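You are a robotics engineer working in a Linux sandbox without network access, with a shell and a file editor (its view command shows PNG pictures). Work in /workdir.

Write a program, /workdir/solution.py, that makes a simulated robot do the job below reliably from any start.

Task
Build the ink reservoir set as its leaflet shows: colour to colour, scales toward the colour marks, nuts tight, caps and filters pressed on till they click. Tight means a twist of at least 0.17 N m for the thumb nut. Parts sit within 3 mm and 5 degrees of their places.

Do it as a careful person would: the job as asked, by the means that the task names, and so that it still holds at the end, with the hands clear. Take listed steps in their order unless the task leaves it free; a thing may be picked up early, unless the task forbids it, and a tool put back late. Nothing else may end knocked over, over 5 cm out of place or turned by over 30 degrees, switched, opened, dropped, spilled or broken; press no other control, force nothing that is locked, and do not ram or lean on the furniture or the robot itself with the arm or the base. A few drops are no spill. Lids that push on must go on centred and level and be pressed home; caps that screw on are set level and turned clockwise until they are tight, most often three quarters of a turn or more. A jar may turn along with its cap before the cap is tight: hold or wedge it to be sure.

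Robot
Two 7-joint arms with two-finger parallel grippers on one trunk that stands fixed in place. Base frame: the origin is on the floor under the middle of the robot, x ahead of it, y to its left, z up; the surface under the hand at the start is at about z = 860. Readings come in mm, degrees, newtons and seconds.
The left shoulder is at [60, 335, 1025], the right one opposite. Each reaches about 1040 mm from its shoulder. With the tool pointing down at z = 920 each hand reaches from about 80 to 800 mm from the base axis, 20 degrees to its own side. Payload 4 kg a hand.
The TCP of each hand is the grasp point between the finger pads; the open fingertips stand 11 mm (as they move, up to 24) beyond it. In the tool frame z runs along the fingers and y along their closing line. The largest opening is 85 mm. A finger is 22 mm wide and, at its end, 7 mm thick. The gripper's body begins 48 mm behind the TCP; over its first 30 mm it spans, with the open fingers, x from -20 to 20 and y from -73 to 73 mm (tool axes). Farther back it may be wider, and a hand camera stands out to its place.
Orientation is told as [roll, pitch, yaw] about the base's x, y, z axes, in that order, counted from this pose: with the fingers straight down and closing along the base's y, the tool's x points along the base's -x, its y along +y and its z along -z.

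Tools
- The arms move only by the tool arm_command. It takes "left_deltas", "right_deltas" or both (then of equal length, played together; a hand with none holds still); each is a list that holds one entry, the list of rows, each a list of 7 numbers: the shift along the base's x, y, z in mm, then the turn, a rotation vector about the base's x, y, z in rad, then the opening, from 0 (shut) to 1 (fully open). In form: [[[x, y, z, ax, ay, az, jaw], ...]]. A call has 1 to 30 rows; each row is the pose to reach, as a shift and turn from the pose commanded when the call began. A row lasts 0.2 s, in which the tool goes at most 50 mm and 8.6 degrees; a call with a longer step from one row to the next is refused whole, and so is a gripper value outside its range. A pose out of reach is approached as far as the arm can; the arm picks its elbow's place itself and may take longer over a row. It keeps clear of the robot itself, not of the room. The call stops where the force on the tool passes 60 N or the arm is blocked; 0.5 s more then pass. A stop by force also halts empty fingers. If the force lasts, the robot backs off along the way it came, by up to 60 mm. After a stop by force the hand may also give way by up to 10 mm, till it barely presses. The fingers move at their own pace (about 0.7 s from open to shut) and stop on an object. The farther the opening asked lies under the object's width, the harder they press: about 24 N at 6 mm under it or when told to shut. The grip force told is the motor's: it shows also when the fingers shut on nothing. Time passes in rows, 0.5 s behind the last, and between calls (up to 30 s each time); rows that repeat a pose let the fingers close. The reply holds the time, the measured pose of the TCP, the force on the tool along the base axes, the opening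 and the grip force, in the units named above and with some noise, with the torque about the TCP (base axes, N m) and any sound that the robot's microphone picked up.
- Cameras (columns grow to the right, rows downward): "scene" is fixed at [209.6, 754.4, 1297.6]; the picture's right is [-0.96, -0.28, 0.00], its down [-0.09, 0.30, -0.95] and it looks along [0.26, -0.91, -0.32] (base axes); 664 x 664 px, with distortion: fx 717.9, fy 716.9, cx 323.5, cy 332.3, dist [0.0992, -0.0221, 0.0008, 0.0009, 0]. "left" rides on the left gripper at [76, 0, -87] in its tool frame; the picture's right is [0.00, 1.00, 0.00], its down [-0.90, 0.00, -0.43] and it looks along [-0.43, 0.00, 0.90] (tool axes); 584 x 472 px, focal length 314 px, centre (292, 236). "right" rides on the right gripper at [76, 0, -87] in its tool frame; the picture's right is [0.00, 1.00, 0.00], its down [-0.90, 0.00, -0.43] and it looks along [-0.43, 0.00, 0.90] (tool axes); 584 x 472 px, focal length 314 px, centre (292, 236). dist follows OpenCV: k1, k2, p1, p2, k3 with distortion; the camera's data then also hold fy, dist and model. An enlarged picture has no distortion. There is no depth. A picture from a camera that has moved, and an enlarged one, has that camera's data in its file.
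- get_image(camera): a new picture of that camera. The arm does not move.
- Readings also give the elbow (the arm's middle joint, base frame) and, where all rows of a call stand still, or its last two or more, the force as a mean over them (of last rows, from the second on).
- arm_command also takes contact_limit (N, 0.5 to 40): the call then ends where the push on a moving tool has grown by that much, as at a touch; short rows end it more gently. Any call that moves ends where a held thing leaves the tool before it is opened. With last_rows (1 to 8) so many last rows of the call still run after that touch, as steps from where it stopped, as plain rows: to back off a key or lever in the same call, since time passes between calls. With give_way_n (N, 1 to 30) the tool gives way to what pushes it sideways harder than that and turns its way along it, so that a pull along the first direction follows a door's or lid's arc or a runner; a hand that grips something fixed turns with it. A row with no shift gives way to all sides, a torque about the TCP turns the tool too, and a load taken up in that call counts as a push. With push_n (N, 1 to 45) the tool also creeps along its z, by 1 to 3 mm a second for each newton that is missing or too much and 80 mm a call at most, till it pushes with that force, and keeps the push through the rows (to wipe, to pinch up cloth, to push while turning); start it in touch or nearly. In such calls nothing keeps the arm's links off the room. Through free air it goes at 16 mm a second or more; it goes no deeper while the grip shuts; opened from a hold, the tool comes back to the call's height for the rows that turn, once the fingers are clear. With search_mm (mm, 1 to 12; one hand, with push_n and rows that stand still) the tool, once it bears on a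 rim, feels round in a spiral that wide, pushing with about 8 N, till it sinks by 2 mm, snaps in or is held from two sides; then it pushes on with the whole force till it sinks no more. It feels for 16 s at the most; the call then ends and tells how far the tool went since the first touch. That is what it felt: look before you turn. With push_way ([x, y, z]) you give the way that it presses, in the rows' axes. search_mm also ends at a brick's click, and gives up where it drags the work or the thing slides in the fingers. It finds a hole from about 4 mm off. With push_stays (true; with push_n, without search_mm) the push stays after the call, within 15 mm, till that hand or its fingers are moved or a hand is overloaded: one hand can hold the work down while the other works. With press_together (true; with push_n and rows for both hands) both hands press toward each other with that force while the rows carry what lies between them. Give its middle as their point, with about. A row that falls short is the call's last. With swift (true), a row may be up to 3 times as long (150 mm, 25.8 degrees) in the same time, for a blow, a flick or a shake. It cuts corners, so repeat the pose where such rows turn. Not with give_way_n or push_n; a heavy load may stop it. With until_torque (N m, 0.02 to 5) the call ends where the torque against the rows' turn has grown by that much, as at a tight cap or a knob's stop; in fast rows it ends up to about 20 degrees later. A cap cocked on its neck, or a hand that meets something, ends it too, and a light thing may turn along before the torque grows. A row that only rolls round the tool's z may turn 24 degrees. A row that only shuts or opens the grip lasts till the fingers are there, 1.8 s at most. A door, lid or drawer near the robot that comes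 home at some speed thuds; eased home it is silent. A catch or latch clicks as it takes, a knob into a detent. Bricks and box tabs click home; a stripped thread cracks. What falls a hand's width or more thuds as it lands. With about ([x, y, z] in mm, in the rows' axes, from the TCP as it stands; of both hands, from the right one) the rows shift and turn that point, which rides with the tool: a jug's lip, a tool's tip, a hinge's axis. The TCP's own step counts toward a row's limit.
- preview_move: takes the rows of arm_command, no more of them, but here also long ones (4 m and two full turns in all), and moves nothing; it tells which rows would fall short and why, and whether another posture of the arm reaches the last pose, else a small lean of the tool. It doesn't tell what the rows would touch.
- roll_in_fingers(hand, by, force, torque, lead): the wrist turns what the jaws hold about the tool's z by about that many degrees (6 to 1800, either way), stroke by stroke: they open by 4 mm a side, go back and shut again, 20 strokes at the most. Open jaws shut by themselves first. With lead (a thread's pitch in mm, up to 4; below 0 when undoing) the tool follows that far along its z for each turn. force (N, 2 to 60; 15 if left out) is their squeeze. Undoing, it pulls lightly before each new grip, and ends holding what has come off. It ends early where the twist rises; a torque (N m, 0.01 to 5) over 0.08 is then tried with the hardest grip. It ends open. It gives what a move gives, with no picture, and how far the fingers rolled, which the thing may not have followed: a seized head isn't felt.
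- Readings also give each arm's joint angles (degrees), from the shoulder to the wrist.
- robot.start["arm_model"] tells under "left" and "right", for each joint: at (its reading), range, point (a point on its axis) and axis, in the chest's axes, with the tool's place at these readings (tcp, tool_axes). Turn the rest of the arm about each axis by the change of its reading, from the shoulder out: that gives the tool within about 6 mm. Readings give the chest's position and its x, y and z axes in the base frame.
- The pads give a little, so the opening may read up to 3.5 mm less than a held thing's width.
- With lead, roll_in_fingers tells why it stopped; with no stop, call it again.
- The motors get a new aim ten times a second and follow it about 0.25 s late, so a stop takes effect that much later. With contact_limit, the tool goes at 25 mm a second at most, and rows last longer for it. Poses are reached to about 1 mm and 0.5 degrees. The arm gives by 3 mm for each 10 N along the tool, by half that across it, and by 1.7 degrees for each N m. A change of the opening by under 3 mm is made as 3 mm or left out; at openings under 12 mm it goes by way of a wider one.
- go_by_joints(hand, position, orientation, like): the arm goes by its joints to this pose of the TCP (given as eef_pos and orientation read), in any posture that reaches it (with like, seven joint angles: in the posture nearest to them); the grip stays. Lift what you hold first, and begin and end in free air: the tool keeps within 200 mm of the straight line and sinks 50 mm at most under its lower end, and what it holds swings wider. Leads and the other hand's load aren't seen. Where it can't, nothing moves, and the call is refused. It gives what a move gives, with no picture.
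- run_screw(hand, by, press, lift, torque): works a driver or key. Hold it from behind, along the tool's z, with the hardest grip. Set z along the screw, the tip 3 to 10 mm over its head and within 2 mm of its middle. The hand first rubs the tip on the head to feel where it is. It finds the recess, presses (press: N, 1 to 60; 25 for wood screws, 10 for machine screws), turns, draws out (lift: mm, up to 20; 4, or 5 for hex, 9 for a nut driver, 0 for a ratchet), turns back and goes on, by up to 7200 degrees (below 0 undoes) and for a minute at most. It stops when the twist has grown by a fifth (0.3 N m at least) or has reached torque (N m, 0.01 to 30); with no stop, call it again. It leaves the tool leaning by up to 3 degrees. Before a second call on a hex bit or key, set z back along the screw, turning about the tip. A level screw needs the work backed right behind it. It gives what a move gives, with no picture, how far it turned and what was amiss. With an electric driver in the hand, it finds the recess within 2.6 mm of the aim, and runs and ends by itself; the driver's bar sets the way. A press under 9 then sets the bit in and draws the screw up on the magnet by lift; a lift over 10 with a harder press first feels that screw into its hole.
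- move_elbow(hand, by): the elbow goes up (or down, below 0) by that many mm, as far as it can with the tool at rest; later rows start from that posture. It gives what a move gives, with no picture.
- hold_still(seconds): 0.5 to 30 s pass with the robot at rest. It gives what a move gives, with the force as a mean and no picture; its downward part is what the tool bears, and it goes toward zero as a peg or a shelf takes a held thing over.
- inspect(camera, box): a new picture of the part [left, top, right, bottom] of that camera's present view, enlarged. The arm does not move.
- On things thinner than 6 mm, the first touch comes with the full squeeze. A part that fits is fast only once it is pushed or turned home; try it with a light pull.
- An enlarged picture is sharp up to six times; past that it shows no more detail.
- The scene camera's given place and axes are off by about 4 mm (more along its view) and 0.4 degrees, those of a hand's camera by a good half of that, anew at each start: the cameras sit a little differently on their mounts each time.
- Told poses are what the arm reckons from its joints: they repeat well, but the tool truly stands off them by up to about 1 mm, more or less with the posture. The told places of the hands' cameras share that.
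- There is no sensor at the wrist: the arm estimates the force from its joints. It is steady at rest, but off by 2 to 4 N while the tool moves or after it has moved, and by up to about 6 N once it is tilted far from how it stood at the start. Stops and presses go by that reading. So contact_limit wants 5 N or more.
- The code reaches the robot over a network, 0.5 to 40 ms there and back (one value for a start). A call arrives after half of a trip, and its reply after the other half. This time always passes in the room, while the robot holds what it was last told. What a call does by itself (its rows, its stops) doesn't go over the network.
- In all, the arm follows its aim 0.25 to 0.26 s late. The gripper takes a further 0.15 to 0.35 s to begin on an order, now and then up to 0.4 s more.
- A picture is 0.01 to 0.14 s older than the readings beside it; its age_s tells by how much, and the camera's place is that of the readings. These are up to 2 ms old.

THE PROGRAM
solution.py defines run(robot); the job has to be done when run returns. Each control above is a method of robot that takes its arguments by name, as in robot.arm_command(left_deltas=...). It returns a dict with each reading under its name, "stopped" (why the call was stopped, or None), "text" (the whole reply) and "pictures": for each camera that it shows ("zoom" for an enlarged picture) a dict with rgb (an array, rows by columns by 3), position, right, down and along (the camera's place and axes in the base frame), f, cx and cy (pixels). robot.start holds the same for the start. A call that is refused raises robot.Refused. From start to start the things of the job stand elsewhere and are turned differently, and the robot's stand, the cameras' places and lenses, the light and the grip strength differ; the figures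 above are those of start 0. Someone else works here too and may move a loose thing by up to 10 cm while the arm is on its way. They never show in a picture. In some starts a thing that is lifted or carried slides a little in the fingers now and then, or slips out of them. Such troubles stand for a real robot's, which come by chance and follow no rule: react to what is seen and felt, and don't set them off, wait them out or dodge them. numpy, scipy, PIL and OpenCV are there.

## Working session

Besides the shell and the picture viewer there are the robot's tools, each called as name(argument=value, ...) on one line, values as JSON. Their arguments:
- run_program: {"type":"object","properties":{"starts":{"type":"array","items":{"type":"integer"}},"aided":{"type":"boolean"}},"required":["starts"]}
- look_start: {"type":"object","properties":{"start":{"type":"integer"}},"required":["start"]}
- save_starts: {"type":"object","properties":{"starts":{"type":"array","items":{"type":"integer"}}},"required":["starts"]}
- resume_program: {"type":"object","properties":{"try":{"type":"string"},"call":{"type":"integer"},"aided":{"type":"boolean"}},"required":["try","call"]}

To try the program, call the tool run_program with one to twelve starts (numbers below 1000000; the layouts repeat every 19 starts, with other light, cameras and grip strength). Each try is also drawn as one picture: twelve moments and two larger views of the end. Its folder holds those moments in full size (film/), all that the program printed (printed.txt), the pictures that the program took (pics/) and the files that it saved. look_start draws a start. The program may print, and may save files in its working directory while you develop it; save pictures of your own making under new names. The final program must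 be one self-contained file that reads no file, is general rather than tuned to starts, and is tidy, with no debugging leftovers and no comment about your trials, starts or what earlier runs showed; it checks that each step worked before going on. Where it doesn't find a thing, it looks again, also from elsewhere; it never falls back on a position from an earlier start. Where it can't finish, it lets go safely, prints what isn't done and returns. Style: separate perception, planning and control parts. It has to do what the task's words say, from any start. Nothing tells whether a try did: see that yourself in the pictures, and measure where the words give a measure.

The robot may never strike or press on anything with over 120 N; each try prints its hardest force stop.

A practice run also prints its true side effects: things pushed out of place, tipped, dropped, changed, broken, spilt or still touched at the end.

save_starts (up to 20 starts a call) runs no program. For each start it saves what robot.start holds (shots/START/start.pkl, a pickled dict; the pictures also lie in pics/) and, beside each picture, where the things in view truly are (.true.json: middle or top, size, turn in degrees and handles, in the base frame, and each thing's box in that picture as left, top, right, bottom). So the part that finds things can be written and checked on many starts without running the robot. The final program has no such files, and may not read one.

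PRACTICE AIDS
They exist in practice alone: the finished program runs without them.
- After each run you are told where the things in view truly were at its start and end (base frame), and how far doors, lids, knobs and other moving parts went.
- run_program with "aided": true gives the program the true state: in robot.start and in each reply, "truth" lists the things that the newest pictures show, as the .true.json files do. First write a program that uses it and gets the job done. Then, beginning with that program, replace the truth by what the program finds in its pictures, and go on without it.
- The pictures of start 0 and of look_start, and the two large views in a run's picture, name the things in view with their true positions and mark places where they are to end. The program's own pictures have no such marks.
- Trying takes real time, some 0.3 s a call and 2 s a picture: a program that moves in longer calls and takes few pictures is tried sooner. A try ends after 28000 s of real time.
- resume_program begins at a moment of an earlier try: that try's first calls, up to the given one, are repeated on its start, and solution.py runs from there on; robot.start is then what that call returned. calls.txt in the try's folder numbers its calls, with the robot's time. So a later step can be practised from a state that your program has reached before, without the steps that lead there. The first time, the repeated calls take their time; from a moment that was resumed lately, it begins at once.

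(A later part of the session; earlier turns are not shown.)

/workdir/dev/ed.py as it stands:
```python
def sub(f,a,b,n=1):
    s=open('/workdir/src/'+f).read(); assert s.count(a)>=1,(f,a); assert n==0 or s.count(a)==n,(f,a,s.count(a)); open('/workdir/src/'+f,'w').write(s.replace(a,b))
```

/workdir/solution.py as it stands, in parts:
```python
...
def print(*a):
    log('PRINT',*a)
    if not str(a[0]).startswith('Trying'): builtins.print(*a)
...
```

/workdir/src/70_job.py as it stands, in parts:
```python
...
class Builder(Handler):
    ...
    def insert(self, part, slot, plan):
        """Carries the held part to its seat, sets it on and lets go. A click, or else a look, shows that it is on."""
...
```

```bash
cd /workdir && grep -n "def calibrate_mount" -A75 src/30_vision.py
```

```text
142:def calibrate_mount(fits):
143-    """The camera's error on its mount, and the carrier's pose, from fits of the carrier in several views."""
144-    start = frame(np.median([fit.pose[:3, 3] for fit in fits], 0), heading(fits[0].pose[:3, 0]))
145-    on_table = abs(start[2, 3] + TABLE_TOP - TABLE_HEIGHT) < 8
146-    if on_table:
147-        start[2, 3] = TABLE_HEIGHT - TABLE_TOP
148-    spread = np.array([2.5, 2.5, 2.5, 0.3, 0.3, 0.3, 10, 10, 0.3 if on_table else 10, 0.01, 0.01, 3])
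149-
150-    def misses(guess):
151-        mount, pose = nudge(guess[:6] * spread[:6]), start @ nudge(guess[6:] * spread[6:])
152-        parts = [guess]
153-        for fit in fits:
154-            for view, points, _, normals, weights, _ in fit.matches:
155-                local = moved(inverse(view.camera @ mount) @ pose @ inverse(fit.pose), points)
156-                seen = view.local(points)
157-                error = (local[:, :2] - seen[:, :2] / seen[:, 2:] * local[:, 2:]) * normals
158-                parts.append(error.sum(1) * np.sqrt(weights / max(weights.sum(), 20)) / 0.15)
159-        return np.concatenate(parts)
160-
161-    best = least_squares(misses, np.zeros(12)).x * spread
162-    return nudge(best[:6]), start @ nudge(best[6:])
163-
```

```bash
cd /workdir && cat dev/t_cal.py; cat dev/mk.sh; cat dev/ed.py; ls; ls runs 2>/dev/null | tail
```

```text
import sys; sys.path.insert(0,'/workdir/dev')
from lib import *
from multiprocessing import Pool
S=load('40')
def one(run):
    L=recs(run); out=[]
    for side in ('left','right'):
        fits=[]
        for r in L[:16]:
            if 'calibrate' in r['stack'] and r['side']==side:
                f=S.refit_carrier(recview(S,r),r['carrier'])
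                fits.append(f)
        good=[f for f in fits if f.support>0.3]
        m,c=S.calibrate_mount(good)
        out.append('%s %s z %s sup %s -> %s mount %s %s'%(run,side[0],' '.join('%.1f'%(f.pose[2,3]-871) for f in fits),' '.join('%.2f'%f.support for f in fits),c[:3,3].round(1),m[:3,3].round(1),S.Rotation.from_matrix(m[:3,:3]).as_rotvec(degrees=True).round(2)))
    return out
if __name__=='__main__':
    runs=sys.argv[1:] or ['%d.%s'%(int(d.split('/')[-1][:3]),d.split('start')[1]) for d in sorted(glob.glob('/workdir/runs/04[3467]_*'))]
    for o in Pool(2).map(one,runs):
        for l in o: print(l)
#!/bin/bash
# usage: mk.sh [hook]
cd /workdir
python3 - "$@" <<'PY'
import sys,glob
src='\n\n'.join(open(f).read().strip('\n')+'\n' for f in sorted(glob.glob('src/*.py')))
if len(sys.argv)>3:
    import pickle; src+='\nRESUME=%r\n'%pickle.load(open('runs/%03d_start%s/snaps.pkl'%(int(sys.argv[2].split('.')[0]),sys.argv[2].split('.')[1]),'rb'))[int(sys.argv[3])]
if len(sys.argv)>1: src+='\n\n'+open('dev/'+sys.argv[1]+'.py').read()
open('solution.py','w').write(src); compile(src,'solution.py','exec')
PY
def sub(f,a,b,n=1):
    s=open('/workdir/src/'+f).read(); assert s.count(a)>=1,(f,a); assert n==0 or s.count(a)==n,(f,a,s.count(a)); open('/workdir/src/'+f,'w').write(s.replace(a,b))
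dev
pics
runs
shots
solution.py
src
start0
047_start1004
047_start1006
047_start1008
047_start1009
047_start1011
047_start1013
047_start1014
047_start1016
047_start1017
047_start1018
```

```bash
cd /workdir && python3 dev/t_cal.py 47.1018 46.125 44.88 && python3 - <<'E'
import sys; sys.path.insert(0,'dev')
from ed import sub
sub('30_vision.py',"TABLE_HEIGHT) < 8","TABLE_HEIGHT) < 18")
sub('30_vision.py',"np.array([2.5, 2.5, 2.5, 0.3, 0.3, 0.3, 10, 10,","np.array([2.5, 2.5, 4.0, 0.3, 0.3, 0.3, 10, 10,")
E
echo ---; python3 dev/t_cal.py 47.1018 46.125 44.88; grep -n "TABLE_HEIGHT" src/*.py
```

```text
47.1018 l z 9.7 10.0 10.3 9.8 sup 0.77 0.80 0.78 0.81 -> [604.9 -49.6 873.9] mount [ 0.3 -0.6  7.6] [ 0.03 -0.01  0.02]
47.1018 r z -2.7 -2.3 -2.4 -2.4 sup 0.75 0.77 0.74 0.77 -> [604.  -49.9 871. ] mount [-0.1  0.1 -2.9] [ 0.09 -0.   -0.02]
46.125 l z -6.3 -7.7 -7.2 -6.3 sup 0.76 0.61 0.79 0.81 -> [604.2 -50.9 871. ] mount [-1.1 -1.2 -8.4] [0.16 0.01 0.01]
46.125 r z -3.5 -3.1 -3.3 -3.8 sup 0.76 0.77 0.76 0.79 -> [604.8 -51.3 871. ] mount [-0.   0.4 -3.7] [0.1  0.04 0.02]
44.88 l z -5.6 -5.5 -5.7 -5.4 sup 0.73 0.81 0.81 0.73 -> [ 653.2 -149.   870.6] mount [-1.5  1.1 -5.2] [-0.08 -0.    0.04]
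44.88 r z -1.2 -0.6 0.2 -0.3 sup 0.76 0.77 0.72 0.76 -> [ 652.2 -149.8  870.9] mount [-1.3  1.8  0.7] [0.04 0.04 0.07]
---
47.1018 l z 9.7 10.0 10.3 9.8 sup 0.77 0.80 0.78 0.81 -> [605.  -49.7 871. ] mount [ 0.3 -1.8 10.2] [0.09 0.01 0.02]
47.1018 r z -2.7 -2.3 -2.4 -2.4 sup 0.75 0.77 0.74 0.77 -> [604.  -49.9 871. ] mount [-0.1  0.1 -2.9] [ 0.09 -0.   -0.02]
46.125 l z -6.3 -7.7 -7.2 -6.3 sup 0.76 0.61 0.79 0.81 -> [604.2 -50.9 871.1] mount [-1.1 -1.2 -8.6] [0.14 0.   0.01]
46.125 r z -3.5 -3.1 -3.3 -3.8 sup 0.76 0.77 0.76 0.79 -> [604.8 -51.3 871. ] mount [-0.   0.4 -3.8] [0.1  0.04 0.02]
44.88 l z -5.6 -5.5 -5.7 -5.4 sup 0.73 0.81 0.81 0.73 -> [ 653.2 -149.   870.7] mount [-1.5  1.1 -5.4] [-0.09  0.    0.05]
44.88 r z -1.2 -0.6 0.2 -0.3 sup 0.76 0.77 0.72 0.76 -> [ 652.2 -149.8  870.9] mount [-1.3  1.8  0.7] [0.04 0.04 0.07]
src/20_kit.py:18:TABLE_HEIGHT = 860.0
src/30_vision.py:145:    on_table = abs(start[2, 3] + TABLE_TOP - TABLE_HEIGHT) < 18
src/30_vision.py:147:        start[2, 3] = TABLE_HEIGHT - TABLE_TOP
src/35_finding.py:141:    floor = TABLE_HEIGHT - TABLE_TOP
src/60_bench.py:18:        self.world = World(frame((600, 0, TABLE_HEIGHT - TABLE_TOP)))
src/60_bench.py:88:            if best.score <= LIKELY and self.stand_to_see(np.array([x, y, TABLE_HEIGHT]), distance=330):
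```

```bash
cd /workdir && timeout 500 python3 dev/t_cal.py > /tmp/cal.txt; python3 - <<'E'
import re,numpy as np
z=[];m=[]
for l in open('/tmp/cal.txt'):
    a=re.findall(r'\[([^\]]*)\]',l)
    z.append([float(v) for v in a[0].split()]); m.append([float(v) for v in a[1].split()])
z=np.array(z);m=np.array(m)
print(len(z),z[:,2].min(),z[:,2].max(),m.std(0))
E
dev/mk.sh; python3 dev/unused.py; wc solution.py; grep -n "open(\|pickle\|truth\|hook\|RESUME" solution.py | head
```

```text
96 870.6 871.3 [1.19920719 1.13642348 2.79957834]
unused: []
undefined: set()
long: []
  2501  14563 122303 solution.py
```

run_program(starts=[2001,2002,2003,2004,2005,2006,2007,2008,2009,2010,2011,2012])

```text
start 2001: the program ran to its end; ended at 1497 s after 954 calls; force stops 0; side effects: none; picture: runs/048_start2001/film.png
truly, at the start (base frame, mm): port seal middle [409.0, -133.0, 865.0], turned 78.0 degrees; black reservoir middle [616.0, 135.0, 910.0], turned -96.0 degrees; port seal middle [688.0, 37.0, 865.0], turned -152.0 degrees; blue reservoir middle [489.0, 148.0, 910.0], turned -74.0 degrees; port seal middle [561.0, 172.0, 871.0], turned 17.0 degrees; pink reservoir middle [632.0, 209.0, 910.0], turned -43.0 degrees; port seal middle [637.0, -337.0, 871.0], turned -105.0 degrees; yellow reservoir middle [399.0, 198.0, 904.0], turned 177.0 degrees; strap bar middle [461.0, -50.0, 878.0], turned -90.0 degrees; thumb nut middle [555.0, -325.0, 873.0], turned 26.0 degrees; thumb nut middle [595.0, -227.0, 873.0], turned 61.0 degrees; black filler cap middle [499.0, 40.0, 873.0], turned -1.0 degrees; blue filler cap middle [520.0, -176.0, 873.0], turned -44.0 degrees; pink filler cap middle [450.0, -332.0, 873.0], turned 110.0 degrees; yellow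 filler cap middle [687.0, -158.0, 867.0], turned 1.0 degrees; black vent filter middle [443.0, -295.0, 876.0], turned -21.0 degrees
truly, at the end (base frame, mm): black reservoir middle [604.0, 25.0, 915.0], turned -90.0 degrees; blue reservoir middle [605.0, -24.0, 915.0], turned -90.0 degrees; pink reservoir middle [605.0, -76.0, 915.0], turned -90.0 degrees; yellow reservoir middle [605.0, -125.0, 915.0], turned -90.0 degrees; strap bar middle [608.0, -51.0, 947.0], turned -90.0 degrees; thumb nut middle [609.0, -166.0, 958.0], turned -25.0 degrees; thumb nut middle [608.0, 66.0, 958.0], turned -21.0 degrees; black filler cap middle [588.0, 25.0, 950.0], turned -1.0 degrees; blue filler cap middle [588.0, -25.0, 950.0], turned -29.0 degrees; pink filler cap middle [588.0, -76.0, 950.0], turned 154.0 degrees; yellow filler cap middle [589.0, -125.0, 950.0], turned 1.0 degrees; black vent filter middle [624.0, 25.0, 962.0], turned -50.0 degrees; blue vent filter middle [625.0, -24.0, 962.0], turned 89.0 degrees; pink vent filter middle [625.0, -76.0, 962.0], turned 104.0 degrees; yellow vent filter middle [625.0, -125.0, 962.0], turned 10.0 degrees; teal t-shirt middle [558.0, 380.0, 882.0], its own corners (two of the hem, then the upper outer ends) [[507.0, 357.0, 863.0], [562.0, 386.0, 862.0], [590.0, 318.0, 861.0], [514.0, 495.0, 861.0]], the middle of its top edge [603.0, 415.0, 862.0], 22% lying open

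start 2002: the program ran to its end; ended at 1444 s after 959 calls; force stops 0; side effects: none; picture: runs/048_start2002/film.png
truly, at the start (base frame, mm): port seal middle [532.0, -78.0, 871.0], turned 131.0 degrees; black reservoir middle [616.0, 135.0, 910.0], turned -96.0 degrees; port seal middle [507.0, -221.0, 871.0], turned -153.0 degrees; blue reservoir middle [525.0, 93.0, 910.0], turned 169.0 degrees; port seal middle [531.0, -173.0, 871.0], turned 72.0 degrees; pink reservoir middle [605.0, 205.0, 910.0], turned -124.0 degrees; port seal middle [567.0, -332.0, 871.0], turned -21.0 degrees; yellow reservoir middle [458.0, 196.0, 910.0], turned -21.0 degrees; strap bar middle [461.0, -50.0, 878.0], turned -90.0 degrees; thumb nut middle [402.0, -244.0, 867.0], turned 89.0 degrees; thumb nut middle [495.0, -331.0, 873.0], turned -90.0 degrees; black filler cap middle [525.0, -28.0, 873.0], turned 82.0 degrees; blue filler cap middle [401.0, -72.0, 867.0], turned -25.0 degrees; pink filler cap middle [691.0, -340.0, 867.0], turned -120.0 degrees; yellow filler cap middle [611.0, -288.0, 873.0], turned 93.0 degrees; black vent filter middle [410.0, 29.0, 870.0], turned 103.0 degrees
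truly, at the end (base frame, mm): black reservoir middle [604.0, 25.0, 915.0], turned -91.0 degrees; blue reservoir middle [605.0, -24.0, 915.0], turned -90.0 degrees; pink reservoir middle [604.0, -74.0, 915.0], turned -90.0 degrees; yellow reservoir middle [605.0, -124.0, 915.0], turned -90.0 degrees; strap bar middle [608.0, -49.0, 947.0], turned -90.0 degrees; thumb nut middle [608.0, 66.0, 958.0], turned 63.0 degrees; thumb nut middle [608.0, -166.0, 958.0], turned -147.0 degrees; black filler cap middle [588.0, 26.0, 950.0], turned 81.0 degrees; blue filler cap middle [588.0, -24.0, 950.0], turned -26.0 degrees; pink filler cap middle [588.0, -74.0, 950.0], turned -120.0 degrees; yellow filler cap middle [588.0, -124.0, 950.0], turned 94.0 degrees; black vent filter middle [624.0, 25.0, 962.0], turned 87.0 degrees; blue vent filter middle [625.0, -24.0, 962.0], turned -142.0 degrees; pink vent filter middle [624.0, -74.0, 962.0], turned -146.0 degrees; yellow vent filter middle [625.0, -124.0, 962.0], turned -177.0 degrees; teal t-shirt middle [558.0, 380.0, 882.0], its own corners (two of the hem, then the upper outer ends) [[507.0, 357.0, 863.0], [562.0, 386.0, 862.0], [590.0, 318.0, 861.0], [514.0, 495.0, 861.0]], the middle of its top edge [603.0, 415.0, 862.0], 22% lying open

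start 2003: the program ran to its end; ended at 1388 s after 939 calls; force stops 0; side effects: none; picture: runs/048_start2003/film.png
truly, at the start (base frame, mm): port seal middle [402.0, -160.0, 865.0], turned 127.0 degrees; black reservoir middle [616.0, 135.0, 910.0], turned -96.0 degrees; port seal middle [604.0, -291.0, 871.0], turned -4.0 degrees; blue reservoir middle [506.0, 135.0, 910.0], turned -92.0 degrees; port seal middle [528.0, -328.0, 871.0], turned -7.0 degrees; pink reservoir middle [616.0, 215.0, 910.0], turned -88.0 degrees; port seal middle [583.0, -208.0, 871.0], turned -132.0 degrees; yellow reservoir middle [506.0, 215.0, 910.0], turned -84.0 degrees; strap bar middle [461.0, -50.0, 878.0], turned -90.0 degrees; thumb nut middle [684.0, -323.0, 867.0], turned -103.0 degrees; thumb nut middle [695.0, -83.0, 867.0], turned 103.0 degrees; black filler cap middle [541.0, -280.0, 873.0], turned 140.0 degrees; blue filler cap middle [624.0, -332.0, 873.0], turned 136.0 degrees; pink filler cap middle [407.0, -45.0, 867.0], turned -104.0 degrees; yellow filler cap middle [636.0, -285.0, 873.0], turned -90.0 degrees; black vent filter middle [433.0, -263.0, 876.0], turned 49.0 degrees
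truly, at the end (base frame, mm): black reservoir middle [605.0, 26.0, 915.0], turned -90.0 degrees; blue reservoir middle [605.0, -24.0, 915.0], turned -90.0 degrees; pink reservoir middle [605.0, -74.0, 915.0], turned -90.0 degrees; yellow reservoir middle [605.0, -124.0, 915.0], turned -90.0 degrees; strap bar middle [608.0, -50.0, 947.0], turned -90.0 degrees; thumb nut middle [608.0, 67.0, 958.0], turned -135.0 degrees; thumb nut middle [608.0, -165.0, 958.0], turned 28.0 degrees; black filler cap middle [588.0, 26.0, 950.0], turned 140.0 degrees; blue filler cap middle [588.0, -24.0, 950.0], turned -149.0 degrees; pink filler cap middle [588.0, -74.0, 950.0], turned -104.0 degrees; yellow filler cap middle [588.0, -124.0, 950.0], turned -89.0 degrees; black vent filter middle [625.0, 26.0, 962.0], turned -117.0 degrees; blue vent filter middle [625.0, -24.0, 962.0], turned 169.0 degrees; pink vent filter middle [625.0, -74.0, 962.0], turned -62.0 degrees; yellow vent filter middle [625.0, -124.0, 962.0], turned 54.0 degrees; teal t-shirt middle [558.0, 380.0, 882.0], its own corners (two of the hem, then the upper outer ends) [[507.0, 357.0, 863.0], [562.0, 386.0, 862.0], [590.0, 318.0, 861.0], [514.0, 495.0, 861.0]], the middle of its top edge [603.0, 415.0, 862.0], 22% lying open

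start 2004: the program ran to its end; ended at 1518 s after 974 calls; force stops 0; side effects: none; picture: runs/048_start2004/film.png
truly, at the start (base frame, mm): port seal middle [555.0, -297.0, 871.0], turned 7.0 degrees; black reservoir middle [616.0, 135.0, 910.0], turned -96.0 degrees; port seal middle [689.0, 113.0, 865.0], turned -105.0 degrees; blue reservoir middle [499.0, 117.0, 910.0], turned 92.0 degrees; port seal middle [682.0, 228.0, 865.0], turned 16.0 degrees; pink reservoir middle [588.0, 218.0, 910.0], turned 125.0 degrees; port seal middle [408.0, -153.0, 865.0], turned -73.0 degrees; yellow reservoir middle [506.0, 215.0, 910.0], turned -84.0 degrees; strap bar middle [461.0, -50.0, 878.0], turned -90.0 degrees; thumb nut middle [685.0, -182.0, 867.0], turned 102.0 degrees; thumb nut middle [466.0, -342.0, 873.0], turned 154.0 degrees; black filler cap middle [454.0, -241.0, 873.0], turned 8.0 degrees; blue filler cap middle [402.0, -335.0, 867.0], turned 138.0 degrees; pink filler cap middle [689.0, 2.0, 867.0], turned 27.0 degrees; yellow filler cap middle [690.0, -285.0, 867.0], turned 33.0 degrees; black vent filter middle [498.0, -92.0, 876.0], turned 91.0 degrees
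truly, at the end (base frame, mm): black reservoir middle [605.0, 25.0, 915.0], turned -90.0 degrees; blue reservoir middle [605.0, -25.0, 915.0], turned -90.0 degrees; pink reservoir middle [605.0, -74.0, 915.0], turned -90.0 degrees; yellow reservoir middle [605.0, -124.0, 915.0], turned -90.0 degrees; strap bar middle [609.0, -50.0, 947.0], turned -90.0 degrees; thumb nut middle [608.0, -166.0, 958.0], turned 37.0 degrees; thumb nut middle [609.0, 66.0, 958.0], turned -138.0 degrees; black filler cap middle [589.0, 25.0, 950.0], turned 7.0 degrees; blue filler cap middle [588.0, -25.0, 950.0], turned 141.0 degrees; pink filler cap middle [588.0, -74.0, 950.0], turned 29.0 degrees; yellow filler cap middle [588.0, -124.0, 950.0], turned -134.0 degrees; black vent filter middle [625.0, 25.0, 962.0], turned 121.0 degrees; blue vent filter middle [625.0, -25.0, 962.0], turned 13.0 degrees; pink vent filter middle [625.0, -75.0, 962.0], turned 27.0 degrees; yellow vent filter middle [625.0, -125.0, 962.0], turned -41.0 degrees; teal t-shirt middle [558.0, 380.0, 882.0], its own corners (two of the hem, then the upper outer ends) [[507.0, 357.0, 863.0], [562.0, 386.0, 862.0], [590.0, 318.0, 861.0], [514.0, 495.0, 861.0]], the middle of its top edge [603.0, 415.0, 862.0], 22% lying open

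start 2005: the program ran to its end; ended at 1542 s after 973 calls; force stops 0; side effects: none; picture: runs/048_start2005/film.png
truly, at the start (base frame, mm): port seal middle [401.0, -145.0, 865.0], turned -81.0 degrees; black reservoir middle [612.0, 148.0, 910.0], turned 0.0 degrees; port seal middle [657.0, 117.0, 871.0], turned -35.0 degrees; blue reservoir middle [490.0, 142.0, 910.0], turned 113.0 degrees; port seal middle [402.0, 74.0, 865.0], turned -2.0 degrees; pink reservoir middle [616.0, 215.0, 910.0], turned -88.0 degrees; port seal middle [688.0, -132.0, 865.0], turned -61.0 degrees; yellow reservoir middle [506.0, 215.0, 910.0], turned -84.0 degrees; strap bar middle [461.0, -50.0, 878.0], turned -90.0 degrees; thumb nut middle [587.0, -209.0, 873.0], turned 114.0 degrees; thumb nut middle [523.0, -87.0, 873.0], turned 138.0 degrees; black filler cap middle [464.0, -234.0, 873.0], turned -100.0 degrees; blue filler cap middle [647.0, -314.0, 873.0], turned -134.0 degrees; pink filler cap middle [533.0, -197.0, 873.0], turned 145.0 degrees; yellow filler cap middle [477.0, -329.0, 873.0], turned 116.0 degrees; black vent filter middle [403.0, -371.0, 870.0], turned 120.0 degrees
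truly, at the end (base frame, mm): black reservoir middle [605.0, 25.0, 915.0], turned -90.0 degrees; blue reservoir middle [605.0, -24.0, 915.0], turned -90.0 degrees; port seal middle [604.0, 25.0, 876.0], turned -91.0 degrees; pink reservoir middle [605.0, -74.0, 915.0], turned -90.0 degrees; yellow reservoir middle [605.0, -124.0, 915.0], turned -90.0 degrees; strap bar middle [608.0, -49.0, 947.0], turned -90.0 degrees; thumb nut middle [608.0, 66.0, 958.0], turned 3.0 degrees; thumb nut middle [609.0, -166.0, 958.0], turned -4.0 degrees; black filler cap middle [588.0, 25.0, 950.0], turned -101.0 degrees; blue filler cap middle [588.0, -24.0, 950.0], turned -135.0 degrees; pink filler cap middle [588.0, -74.0, 950.0], turned 145.0 degrees; yellow filler cap middle [589.0, -124.0, 950.0], turned 176.0 degrees; black vent filter middle [625.0, 25.0, 962.0], turned -165.0 degrees; blue vent filter middle [625.0, -24.0, 962.0], turned -148.0 degrees; pink vent filter middle [625.0, -74.0, 962.0], turned -158.0 degrees; yellow vent filter middle [625.0, -124.0, 962.0], turned 4.0 degrees

start 2006: the program ran to its end; ended at 1408 s after 921 calls; force stops 0; side effects: none; picture: runs/048_start2006/film.png
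truly, at the start (base frame, mm): port seal middle [643.0, -239.0, 871.0], turned -52.0 degrees; black reservoir middle [518.0, -127.0, 910.0], turned -107.0 degrees; port seal middle [687.0, 29.0, 865.0], turned -39.0 degrees; blue reservoir middle [498.0, 148.0, 910.0], turned 2.0 degrees; port seal middle [688.0, -83.0, 865.0], turned 51.0 degrees; pink reservoir middle [616.0, 215.0, 910.0], turned -88.0 degrees; port seal middle [542.0, 159.0, 871.0], turned 66.0 degrees; yellow reservoir middle [692.0, 120.0, 904.0], turned -180.0 degrees; strap bar middle [461.0, -50.0, 878.0], turned -90.0 degrees; thumb nut middle [650.0, -291.0, 873.0], turned 92.0 degrees; thumb nut middle [510.0, -215.0, 873.0], turned 151.0 degrees; black filler cap middle [455.0, -326.0, 873.0], turned -123.0 degrees; blue filler cap middle [505.0, 78.0, 873.0], turned 142.0 degrees; pink filler cap middle [585.0, -215.0, 873.0], turned 68.0 degrees; yellow filler cap middle [404.0, -265.0, 867.0], turned -18.0 degrees; black vent filter middle [451.0, -278.0, 876.0], turned 175.0 degrees
truly, at the end (base frame, mm): black reservoir middle [604.0, 25.0, 915.0], turned -90.0 degrees; blue reservoir middle [605.0, -25.0, 915.0], turned -90.0 degrees; pink reservoir middle [605.0, -74.0, 915.0], turned -90.0 degrees; yellow reservoir middle [605.0, -124.0, 915.0], turned -90.0 degrees; strap bar middle [607.0, -50.0, 947.0], turned -90.0 degrees; thumb nut middle [608.0, 66.0, 958.0], turned 69.0 degrees; thumb nut middle [608.0, -166.0, 958.0], turned 126.0 degrees; black filler cap middle [588.0, 25.0, 950.0], turned -94.0 degrees; blue filler cap middle [588.0, -25.0, 950.0], turned 142.0 degrees; pink filler cap middle [588.0, -74.0, 950.0], turned 143.0 degrees; yellow filler cap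 middle [588.0, -124.0, 950.0], turned -19.0 degrees; black vent filter middle [624.0, 25.0, 962.0], turned 175.0 degrees; blue vent filter middle [625.0, -25.0, 962.0], turned 85.0 degrees; pink vent filter middle [625.0, -74.0, 962.0], turned -30.0 degrees; yellow vent filter middle [625.0, -124.0, 962.0], turned 131.0 degrees; teal t-shirt middle [558.0, 380.0, 882.0], its own corners (two of the hem, then the upper outer ends) [[507.0, 357.0, 863.0], [562.0, 386.0, 862.0], [590.0, 318.0, 861.0], [514.0, 495.0, 861.0]], the middle of its top edge [603.0, 415.0, 862.0], 22% lying open

start 2007: the program ran to its end; ended at 1549 s after 988 calls; force stops 0; side effects: none; picture: runs/048_start2007/film.png
truly, at the start (base frame, mm): port seal middle [741.0, 14.0, 865.0], turned -133.0 degrees; black reservoir middle [626.0, 26.0, 910.0], turned 153.0 degrees; port seal middle [494.0, 146.0, 871.0], turned 123.0 degrees; blue reservoir middle [526.0, 28.0, 910.0], turned 44.0 degrees; port seal middle [731.0, -447.0, 868.0], turned -36.0 degrees; pink reservoir middle [666.0, 115.0, 910.0], turned -88.0 degrees; port seal middle [452.0, -350.0, 865.0], turned 77.0 degrees; yellow reservoir middle [556.0, 115.0, 910.0], turned -84.0 degrees; strap bar middle [511.0, -150.0, 878.0], turned -90.0 degrees; thumb nut middle [740.0, -82.0, 867.0], turned 1.0 degrees; thumb nut middle [451.0, -123.0, 867.0], turned -109.0 degrees; black filler cap middle [592.0, -422.0, 873.0], turned -92.0 degrees; blue filler cap middle [572.0, -286.0, 873.0], turned 89.0 degrees; pink filler cap middle [704.0, -315.0, 873.0], turned -95.0 degrees; yellow filler cap middle [534.0, -350.0, 873.0], turned -13.0 degrees; black vent filter middle [573.0, -253.0,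 876.0], turned -97.0 degrees
truly, at the end (base frame, mm): port seal middle [654.0, -125.0, 876.0], turned -53.0 degrees; black reservoir middle [655.0, -74.0, 915.0], turned -90.0 degrees; port seal middle [654.0, -175.0, 876.0], turned 92.0 degrees; blue reservoir middle [654.0, -124.0, 915.0], turned -90.0 degrees; pink reservoir middle [655.0, -175.0, 915.0], turned -90.0 degrees; yellow reservoir middle [655.0, -224.0, 915.0], turned -90.0 degrees; strap bar middle [658.0, -149.0, 947.0], turned -90.0 degrees; thumb nut middle [658.0, -266.0, 958.0], turned 29.0 degrees; thumb nut middle [658.0, -34.0, 958.0], turned -164.0 degrees; black filler cap middle [638.0, -74.0, 950.0], turned -92.0 degrees; blue filler cap middle [638.0, -124.0, 950.0], turned 44.0 degrees; pink filler cap middle [638.0, -175.0, 950.0], turned -80.0 degrees; yellow filler cap middle [638.0, -224.0, 950.0], turned -13.0 degrees; black vent filter middle [675.0, -74.0, 962.0], turned -128.0 degrees; blue vent filter middle [674.0, -124.0, 962.0], turned -114.0 degrees; pink vent filter middle [675.0, -176.0, 962.0], turned 100.0 degrees
Trying again: the port seal has shifted in the fingers.
Still holding the port seal: the port seal has shifted in the fingers.
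Trying again: the right arm was stopped in row 5 (right hand): the held thing left the tool; the commanded pose is now the measured one.

start 2008: the program ran to its end; ended at 1703 s after 1059 calls; force stops 0; side effects: none; picture: runs/048_start2008/film.png
truly, at the start (base frame, mm): port seal middle [732.0, 189.0, 865.0], turned 117.0 degrees; black reservoir middle [666.0, 85.0, 910.0], turned -96.0 degrees; port seal middle [549.0, 25.0, 871.0], turned 119.0 degrees; blue reservoir middle [556.0, 85.0, 910.0], turned -92.0 degrees; port seal middle [514.0, -304.0, 871.0], turned -75.0 degrees; pink reservoir middle [666.0, 165.0, 910.0], turned -88.0 degrees; port seal middle [487.0, -362.0, 871.0], turned -104.0 degrees; yellow reservoir middle [517.0, 161.0, 910.0], turned -61.0 degrees; strap bar middle [511.0, -100.0, 878.0], turned -90.0 degrees; thumb nut middle [631.0, -371.0, 873.0], turned -30.0 degrees; thumb nut middle [554.0, -382.0, 873.0], turned -36.0 degrees; black filler cap middle [700.0, -301.0, 873.0], turned 178.0 degrees; blue filler cap middle [569.0, -33.0, 873.0], turned 2.0 degrees; pink filler cap middle [735.0, -232.0, 867.0], turned -123.0 degrees; yellow filler cap middle [701.0, -394.0, 873.0], turned 20.0 degrees; black vent filter middle [465.0, -272.0, 870.0], turned -134.0 degrees
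truly, at the end (base frame, mm): black reservoir middle [654.0, -26.0, 915.0], turned -90.0 degrees; blue reservoir middle [655.0, -76.0, 915.0], turned -90.0 degrees; pink reservoir middle [655.0, -126.0, 915.0], turned -90.0 degrees; yellow reservoir middle [655.0, -175.0, 915.0], turned -89.0 degrees; strap bar middle [659.0, -101.0, 947.0], turned -90.0 degrees; thumb nut middle [659.0, 16.0, 958.0], turned -43.0 degrees; thumb nut middle [659.0, -216.0, 958.0], turned -110.0 degrees; black filler cap middle [638.0, -26.0, 950.0], turned 178.0 degrees; blue filler cap middle [639.0, -76.0, 950.0], turned 3.0 degrees; pink filler cap middle [638.0, -126.0, 950.0], turned 57.0 degrees; yellow filler cap middle [638.0, -176.0, 950.0], turned 64.0 degrees; black vent filter middle [674.0, -26.0, 962.0], turned -119.0 degrees; blue vent filter middle [675.0, -76.0, 962.0], turned 100.0 degrees; pink vent filter middle [675.0, -126.0, 962.0], turned 88.0 degrees; yellow vent filter middle [675.0, -175.0, 962.0], turned 177.0 degrees; teal t-shirt middle [608.0, 330.0, 882.0], its own corners (two of the hem, then the upper outer ends) [[557.0, 307.0, 863.0], [612.0, 336.0, 862.0], [640.0, 268.0, 861.0], [564.0, 445.0, 861.0]], the middle of its top edge [653.0, 365.0, 862.0], 22% lying open
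Trying again: the pink vent filter has shifted in the fingers.
Still holding the pink vent filter: the pink vent filter has shifted in the fingers.

start 2009: the program ran to its end; ended at 1524 s after 969 calls; force stops 0; side effects: none; picture: runs/048_start2009/film.png
truly, at the start (base frame, mm): port seal middle [411.0, 79.0, 865.0], turned -6.0 degrees; black reservoir middle [616.0, 135.0, 910.0], turned -96.0 degrees; port seal middle [402.0, -147.0, 865.0], turned 134.0 degrees; blue reservoir middle [545.0, 131.0, 910.0], turned 21.0 degrees; port seal middle [541.0, -261.0, 871.0], turned 37.0 degrees; pink reservoir middle [643.0, 214.0, 910.0], turned -177.0 degrees; port seal middle [592.0, -291.0, 871.0], turned 35.0 degrees; yellow reservoir middle [480.0, 218.0, 910.0], turned -56.0 degrees; strap bar middle [461.0, -50.0, 878.0], turned -90.0 degrees; thumb nut middle [653.0, -221.0, 873.0], turned 67.0 degrees; thumb nut middle [402.0, -31.0, 867.0], turned -11.0 degrees; black filler cap middle [440.0, -241.0, 873.0], turned 168.0 degrees; blue filler cap middle [497.0, -174.0, 873.0], turned -28.0 degrees; pink filler cap middle [480.0, -215.0, 873.0], turned -107.0 degrees; yellow filler cap middle [689.0, -156.0, 867.0], turned 42.0 degrees; black vent filter middle [660.0, -284.0, 876.0], turned -81.0 degrees
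truly, at the end (base frame, mm): black reservoir middle [605.0, 26.0, 915.0], turned -90.0 degrees; blue reservoir middle [605.0, -24.0, 915.0], turned -90.0 degrees; pink reservoir middle [605.0, -74.0, 915.0], turned -91.0 degrees; yellow reservoir middle [605.0, -124.0, 915.0], turned -90.0 degrees; strap bar middle [609.0, -50.0, 947.0], turned -90.0 degrees; thumb nut middle [609.0, -165.0, 958.0], turned -77.0 degrees; thumb nut middle [609.0, 67.0, 958.0], turned -34.0 degrees; black filler cap middle [589.0, 26.0, 950.0], turned -10.0 degrees; blue filler cap middle [589.0, -24.0, 950.0], turned -60.0 degrees; pink filler cap middle [589.0, -74.0, 950.0], turned -92.0 degrees; yellow filler cap middle [589.0, -124.0, 950.0], turned 58.0 degrees; black vent filter middle [625.0, 26.0, 962.0], turned -96.0 degrees; blue vent filter middle [625.0, -24.0, 962.0], turned 102.0 degrees; pink vent filter middle [625.0, -74.0, 962.0], turned -127.0 degrees; yellow vent filter middle [625.0, -124.0, 962.0], turned 153.0 degrees; teal t-shirt middle [558.0, 380.0, 882.0], its own corners (two of the hem, then the upper outer ends) [[507.0, 357.0, 863.0], [562.0, 386.0, 862.0], [590.0, 318.0, 861.0], [514.0, 495.0, 861.0]], the middle of its top edge [603.0, 415.0, 862.0], 22% lying open

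start 2010: the program ran to its end; ended at 1441 s after 901 calls; force stops 0; side effects: none; picture: runs/048_start2010/film.png
truly, at the start (base frame, mm): port seal middle [690.0, 202.0, 865.0], turned 106.0 degrees; black reservoir middle [616.0, 135.0, 910.0], turned -96.0 degrees; port seal middle [403.0, 110.0, 865.0], turned -36.0 degrees; blue reservoir middle [484.0, 132.0, 910.0], turned -116.0 degrees; port seal middle [686.0, -242.0, 865.0], turned 115.0 degrees; pink reservoir middle [616.0, 215.0, 910.0], turned -88.0 degrees; port seal middle [681.0, -177.0, 868.0], turned -130.0 degrees; yellow reservoir middle [506.0, 215.0, 910.0], turned -84.0 degrees; strap bar middle [461.0, -50.0, 878.0], turned -90.0 degrees; thumb nut middle [655.0, -346.0, 873.0], turned -138.0 degrees; thumb nut middle [459.0, -221.0, 873.0], turned -41.0 degrees; black filler cap middle [512.0, 19.0, 873.0], turned 130.0 degrees; blue filler cap middle [565.0, -230.0, 873.0], turned 125.0 degrees; pink filler cap middle [609.0, -306.0, 873.0], turned -102.0 degrees; yellow filler cap middle [534.0, -333.0, 873.0], turned 28.0 degrees; black vent filter middle [678.0, -99.0, 870.0], turned -141.0 degrees
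truly, at the end (base frame, mm): black reservoir middle [604.0, 25.0, 915.0], turned -90.0 degrees; blue reservoir middle [605.0, -24.0, 915.0], turned -90.0 degrees; pink reservoir middle [605.0, -74.0, 915.0], turned -90.0 degrees; yellow reservoir middle [605.0, -125.0, 915.0], turned -90.0 degrees; strap bar middle [609.0, -50.0, 947.0], turned -90.0 degrees; thumb nut middle [608.0, -166.0, 958.0], turned -147.0 degrees; thumb nut middle [608.0, 66.0, 958.0], turned -65.0 degrees; black filler cap middle [588.0, 25.0, 950.0], turned 131.0 degrees; blue filler cap middle [588.0, -24.0, 950.0], turned 123.0 degrees; pink filler cap middle [588.0, -74.0, 950.0], turned -103.0 degrees; yellow filler cap middle [588.0, -125.0, 950.0], turned 103.0 degrees; black vent filter middle [624.0, 25.0, 962.0], turned 68.0 degrees; blue vent filter middle [625.0, -24.0, 962.0], turned 146.0 degrees; pink vent filter middle [625.0, -74.0, 962.0], turned 127.0 degrees; yellow vent filter middle [625.0, -126.0, 962.0], turned -119.0 degrees; teal t-shirt middle [558.0, 380.0, 882.0], its own corners (two of the hem, then the upper outer ends) [[507.0, 357.0, 863.0], [562.0, 386.0, 862.0], [590.0, 318.0, 861.0], [514.0, 495.0, 861.0]], the middle of its top edge [603.0, 415.0, 862.0], 22% lying open

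start 2011: the program ran to its end; ended at 1598 s after 1078 calls; force stops 0; side effects: none; picture: runs/048_start2011/film.png
truly, at the start (base frame, mm): port seal middle [719.0, -296.0, 871.0], turned 22.0 degrees; black reservoir middle [716.0, 85.0, 910.0], turned -96.0 degrees; port seal middle [618.0, -75.0, 871.0], turned -90.0 degrees; blue reservoir middle [630.0, 78.0, 910.0], turned 98.0 degrees; port seal middle [597.0, -181.0, 871.0], turned 6.0 degrees; pink reservoir middle [716.0, 165.0, 910.0], turned -88.0 degrees; port seal middle [637.0, -189.0, 871.0], turned 158.0 degrees; yellow reservoir middle [613.0, 139.0, 910.0], turned -98.0 degrees; strap bar middle [561.0, -100.0, 878.0], turned -90.0 degrees; thumb nut middle [717.0, -365.0, 873.0], turned 178.0 degrees; thumb nut middle [506.0, -121.0, 867.0], turned 140.0 degrees; black filler cap middle [580.0, -376.0, 873.0], turned -10.0 degrees; blue filler cap middle [620.0, -335.0, 873.0], turned 155.0 degrees; pink filler cap middle [629.0, -143.0, 873.0], turned 147.0 degrees; yellow filler cap middle [665.0, -380.0, 873.0], turned -64.0 degrees; black vent filter middle [782.0, -324.0, 870.0], turned 149.0 degrees
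truly, at the end (base frame, mm): black reservoir middle [705.0, -24.0, 915.0], turned -90.0 degrees; blue reservoir middle [705.0, -74.0, 915.0], turned -90.0 degrees; pink reservoir middle [705.0, -124.0, 915.0], turned -90.0 degrees; yellow reservoir middle [705.0, -175.0, 915.0], turned -90.0 degrees; strap bar middle [709.0, -100.0, 947.0], turned -90.0 degrees; thumb nut middle [708.0, -216.0, 958.0], turned 147.0 degrees; thumb nut middle [709.0, 16.0, 958.0], turned 79.0 degrees; black filler cap middle [689.0, -24.0, 950.0], turned 5.0 degrees; blue filler cap middle [689.0, -74.0, 950.0], turned 155.0 degrees; pink filler cap middle [689.0, -124.0, 950.0], turned 147.0 degrees; yellow filler cap middle [688.0, -175.0, 950.0], turned -3.0 degrees; black vent filter middle [725.0, -24.0, 962.0], turned 149.0 degrees; blue vent filter middle [725.0, -74.0, 962.0], turned 149.0 degrees; pink vent filter middle [725.0, -124.0, 962.0], turned -55.0 degrees; yellow vent filter middle [725.0, -175.0, 962.0], turned 21.0 degrees; teal t-shirt middle [658.0, 330.0, 882.0], its own corners (two of the hem, then the upper outer ends) [[607.0, 307.0, 863.0], [662.0, 336.0, 862.0], [690.0, 268.0, 861.0], [614.0, 445.0, 861.0]], the middle of its top edge [703.0, 365.0, 862.0], 22% lying open
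Trying again: there is no way to carry the pink reservoir.

start 2012: the program ran to its end; ended at 1930 s after 1298 calls; force stops 0; side effects: none; picture: runs/048_start2012/film.png
truly, at the start (base frame, mm): port seal middle [438.0, 141.0, 871.0], turned 179.0 degrees; black reservoir middle [616.0, 135.0, 910.0], turned -96.0 degrees; port seal middle [409.0, 84.0, 865.0], turned -39.0 degrees; blue reservoir middle [506.0, 135.0, 910.0], turned -92.0 degrees; port seal middle [521.0, 52.0, 871.0], turned 7.0 degrees; pink reservoir middle [635.0, 221.0, 910.0], turned -96.0 degrees; port seal middle [436.0, -252.0, 871.0], turned -107.0 degrees; yellow reservoir middle [506.0, 215.0, 910.0], turned -84.0 degrees; strap bar middle [461.0, -50.0, 878.0], turned -90.0 degrees; thumb nut middle [689.0, -333.0, 867.0], turned -19.0 degrees; thumb nut middle [452.0, -342.0, 873.0], turned -150.0 degrees; black filler cap middle [378.0, -20.0, 867.0], turned 94.0 degrees; blue filler cap middle [687.0, -281.0, 867.0], turned 47.0 degrees; pink filler cap middle [688.0, -96.0, 867.0], turned -111.0 degrees; yellow filler cap middle [653.0, -221.0, 873.0], turned -154.0 degrees; black vent filter middle [499.0, -164.0, 876.0], turned -112.0 degrees
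truly, at the end (base frame, mm): black reservoir middle [605.0, 25.0, 915.0], turned -90.0 degrees; blue reservoir middle [605.0, -26.0, 915.0], turned -90.0 degrees; pink reservoir middle [605.0, -76.0, 915.0], turned -90.0 degrees; yellow reservoir middle [605.0, -125.0, 915.0], turned -90.0 degrees; strap bar middle [608.0, -51.0, 947.0], turned -91.0 degrees; thumb nut middle [608.0, 66.0, 958.0], turned -52.0 degrees; thumb nut middle [608.0, -166.0, 958.0], turned 147.0 degrees; black filler cap middle [589.0, 24.0, 950.0], turned 59.0 degrees; blue filler cap middle [588.0, -26.0, 950.0], turned -133.0 degrees; pink filler cap middle [588.0, -76.0, 950.0], turned -110.0 degrees; yellow filler cap middle [588.0, -125.0, 950.0], turned -139.0 degrees; black vent filter middle [625.0, 25.0, 962.0], turned -112.0 degrees; blue vent filter middle [625.0, -26.0, 962.0], turned 126.0 degrees; pink vent filter middle [625.0, -76.0, 962.0], turned 43.0 degrees; yellow vent filter middle [625.0, -125.0, 962.0], turned 150.0 degrees; teal t-shirt middle [558.0, 380.0, 882.0], its own corners (two of the hem, then the upper outer ends) [[507.0, 357.0, 863.0], [562.0, 386.0, 862.0], [590.0, 318.0, 861.0], [514.0, 495.0, 861.0]], the middle of its top edge [603.0, 415.0, 862.0], 22% lying open
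Trying again: the left arm was stopped in row 4 (left hand): the held thing left the tool; the commanded pose is now the measured one.
Trying again: the black filler cap has shifted in the fingers.
Trying again: the black filler cap has shifted in the fingers.
Trying again: the left arm was stopped in row 7 (left hand): the held thing left the tool; the commanded pose is now the measured one.
```

```bash
cd /workdir && python3 dev/endsheet.py 048; cat dev/endsheet.py; ls runs/048_start2012; for d in runs/048_*; do echo $d; cat $d/printed.txt; done; cp solution.py dev/solution_048_clean.py
```

```text
import sys, glob, json, os
import numpy as np
from PIL import Image, ImageDraw
run = sys.argv[1]
OFF = {2:(50,-50),13:(50,-50),12:(50,-100),16:(100,-50)}
tiles = []
for d in sorted(glob.glob(f'/workdir/runs/{run}_start*')):
    start = int(d.split('start')[1]); ox, oy = OFF.get(start % 19, (0, 0))
    files = sorted(glob.glob(d + '/pics/*.json'), key=lambda f: int(os.path.basename(f).split('_')[0]))
    row = []
    for y in (66, -166):
        p = np.array([608 + ox, y + oy, 958.0]); best = None
        for n, f in enumerate(files):
            if n < 0.6 * len(files): continue
            c = json.load(open(f)); r = p - np.array(c['position'])
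            z = r @ c['along']
            if z < 50: continue
            u = c['cx'] + c['f'] * (r @ c['right']) / z; v = c['cy'] + c['f'] * (r @ c['down']) / z
            w, h = Image.open(f[:-5] + '.png').size; m = 20 * c['f'] / z
            side = np.hypot(r[0], r[1]) / np.linalg.norm(r)
            if m < u < w - m and m < v < h - m:
                s = min(m, 90) * (0.2 + side)
                if best is None or s > best[0]: best = (s, f, u, v, m)
        if best:
            _, f, u, v, m = best
            t = Image.open(f[:-5] + '.png').crop((int(u - m), int(v - m), int(u + m), int(v + m))).resize((160, 160), Image.LANCZOS)
        else:
            t = Image.new('RGB', (160, 160))
        ImageDraw.Draw(t).text((2, 2), f'{start} {os.path.basename(best[1])[:4] if best else ""}', fill=(0, 255, 0))
        row.append(t)
    tiles += row
cols = 8
S = Image.new('RGB', (160 * cols, 160 * ((len(tiles) + cols - 1) // cols)))
for i, t in enumerate(tiles): S.paste(t, (160 * (i % cols), 160 * (i // cols)))
S.save('/tmp/nuts.png')
ims = [Image.open(d + '/film.png').crop((200, 680, 400, 830)).resize((320, 240), Image.LANCZOS) for d in sorted(glob.glob(f'/workdir/runs/{run}_start*'))]
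E = Image.new('RGB', (1280, 240 * ((len(ims) + 3) // 4)))
for i, d in enumerate(sorted(glob.glob(f'/workdir/runs/{run}_start*'))):
    t = Image.open(sorted(glob.glob(d + '/film/*'))[-1]); w, h = t.size
    t = t.crop((int(w*.3), int(h*.27), int(w*.72), int(h*.77))).resize((320, 240), Image.LANCZOS)
    ImageDraw.Draw(t).text((2, 2), d.split('start')[1], fill=(0, 255, 0))
    E.paste(t, (320 * (i % 4), 240 * (i // 4)))
E.save('/tmp/ends.png')
calls.txt
film
film.png
pics
printed.txt
solution.py
runs/048_start2001
runs/048_start2002
runs/048_start2003
runs/048_start2004
runs/048_start2005
runs/048_start2006
runs/048_start2007
Trying again: the port seal has shifted in the fingers.
Still holding the port seal: the port seal has shifted in the fingers.
Trying again: the right arm was stopped in row 5 (right hand): the held thing left the tool; the commanded pose is now the measured one.
runs/048_start2008
Trying again: the pink vent filter has shifted in the fingers.
Still holding the pink vent filter: the pink vent filter has shifted in the fingers.
runs/048_start2009
runs/048_start2010
runs/048_start2011
Trying again: there is no way to carry the pink reservoir.
runs/048_start2012
Trying again: the left arm was stopped in row 4 (left hand): the held thing left the tool; the commanded pose is now the measured one.
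Trying again: the black filler cap has shifted in the fingers.
Trying again: the black filler cap has shifted in the fingers.
Trying again: the left arm was stopped in row 7 (left hand): the held thing left the tool; the commanded pose is now the measured one.
```

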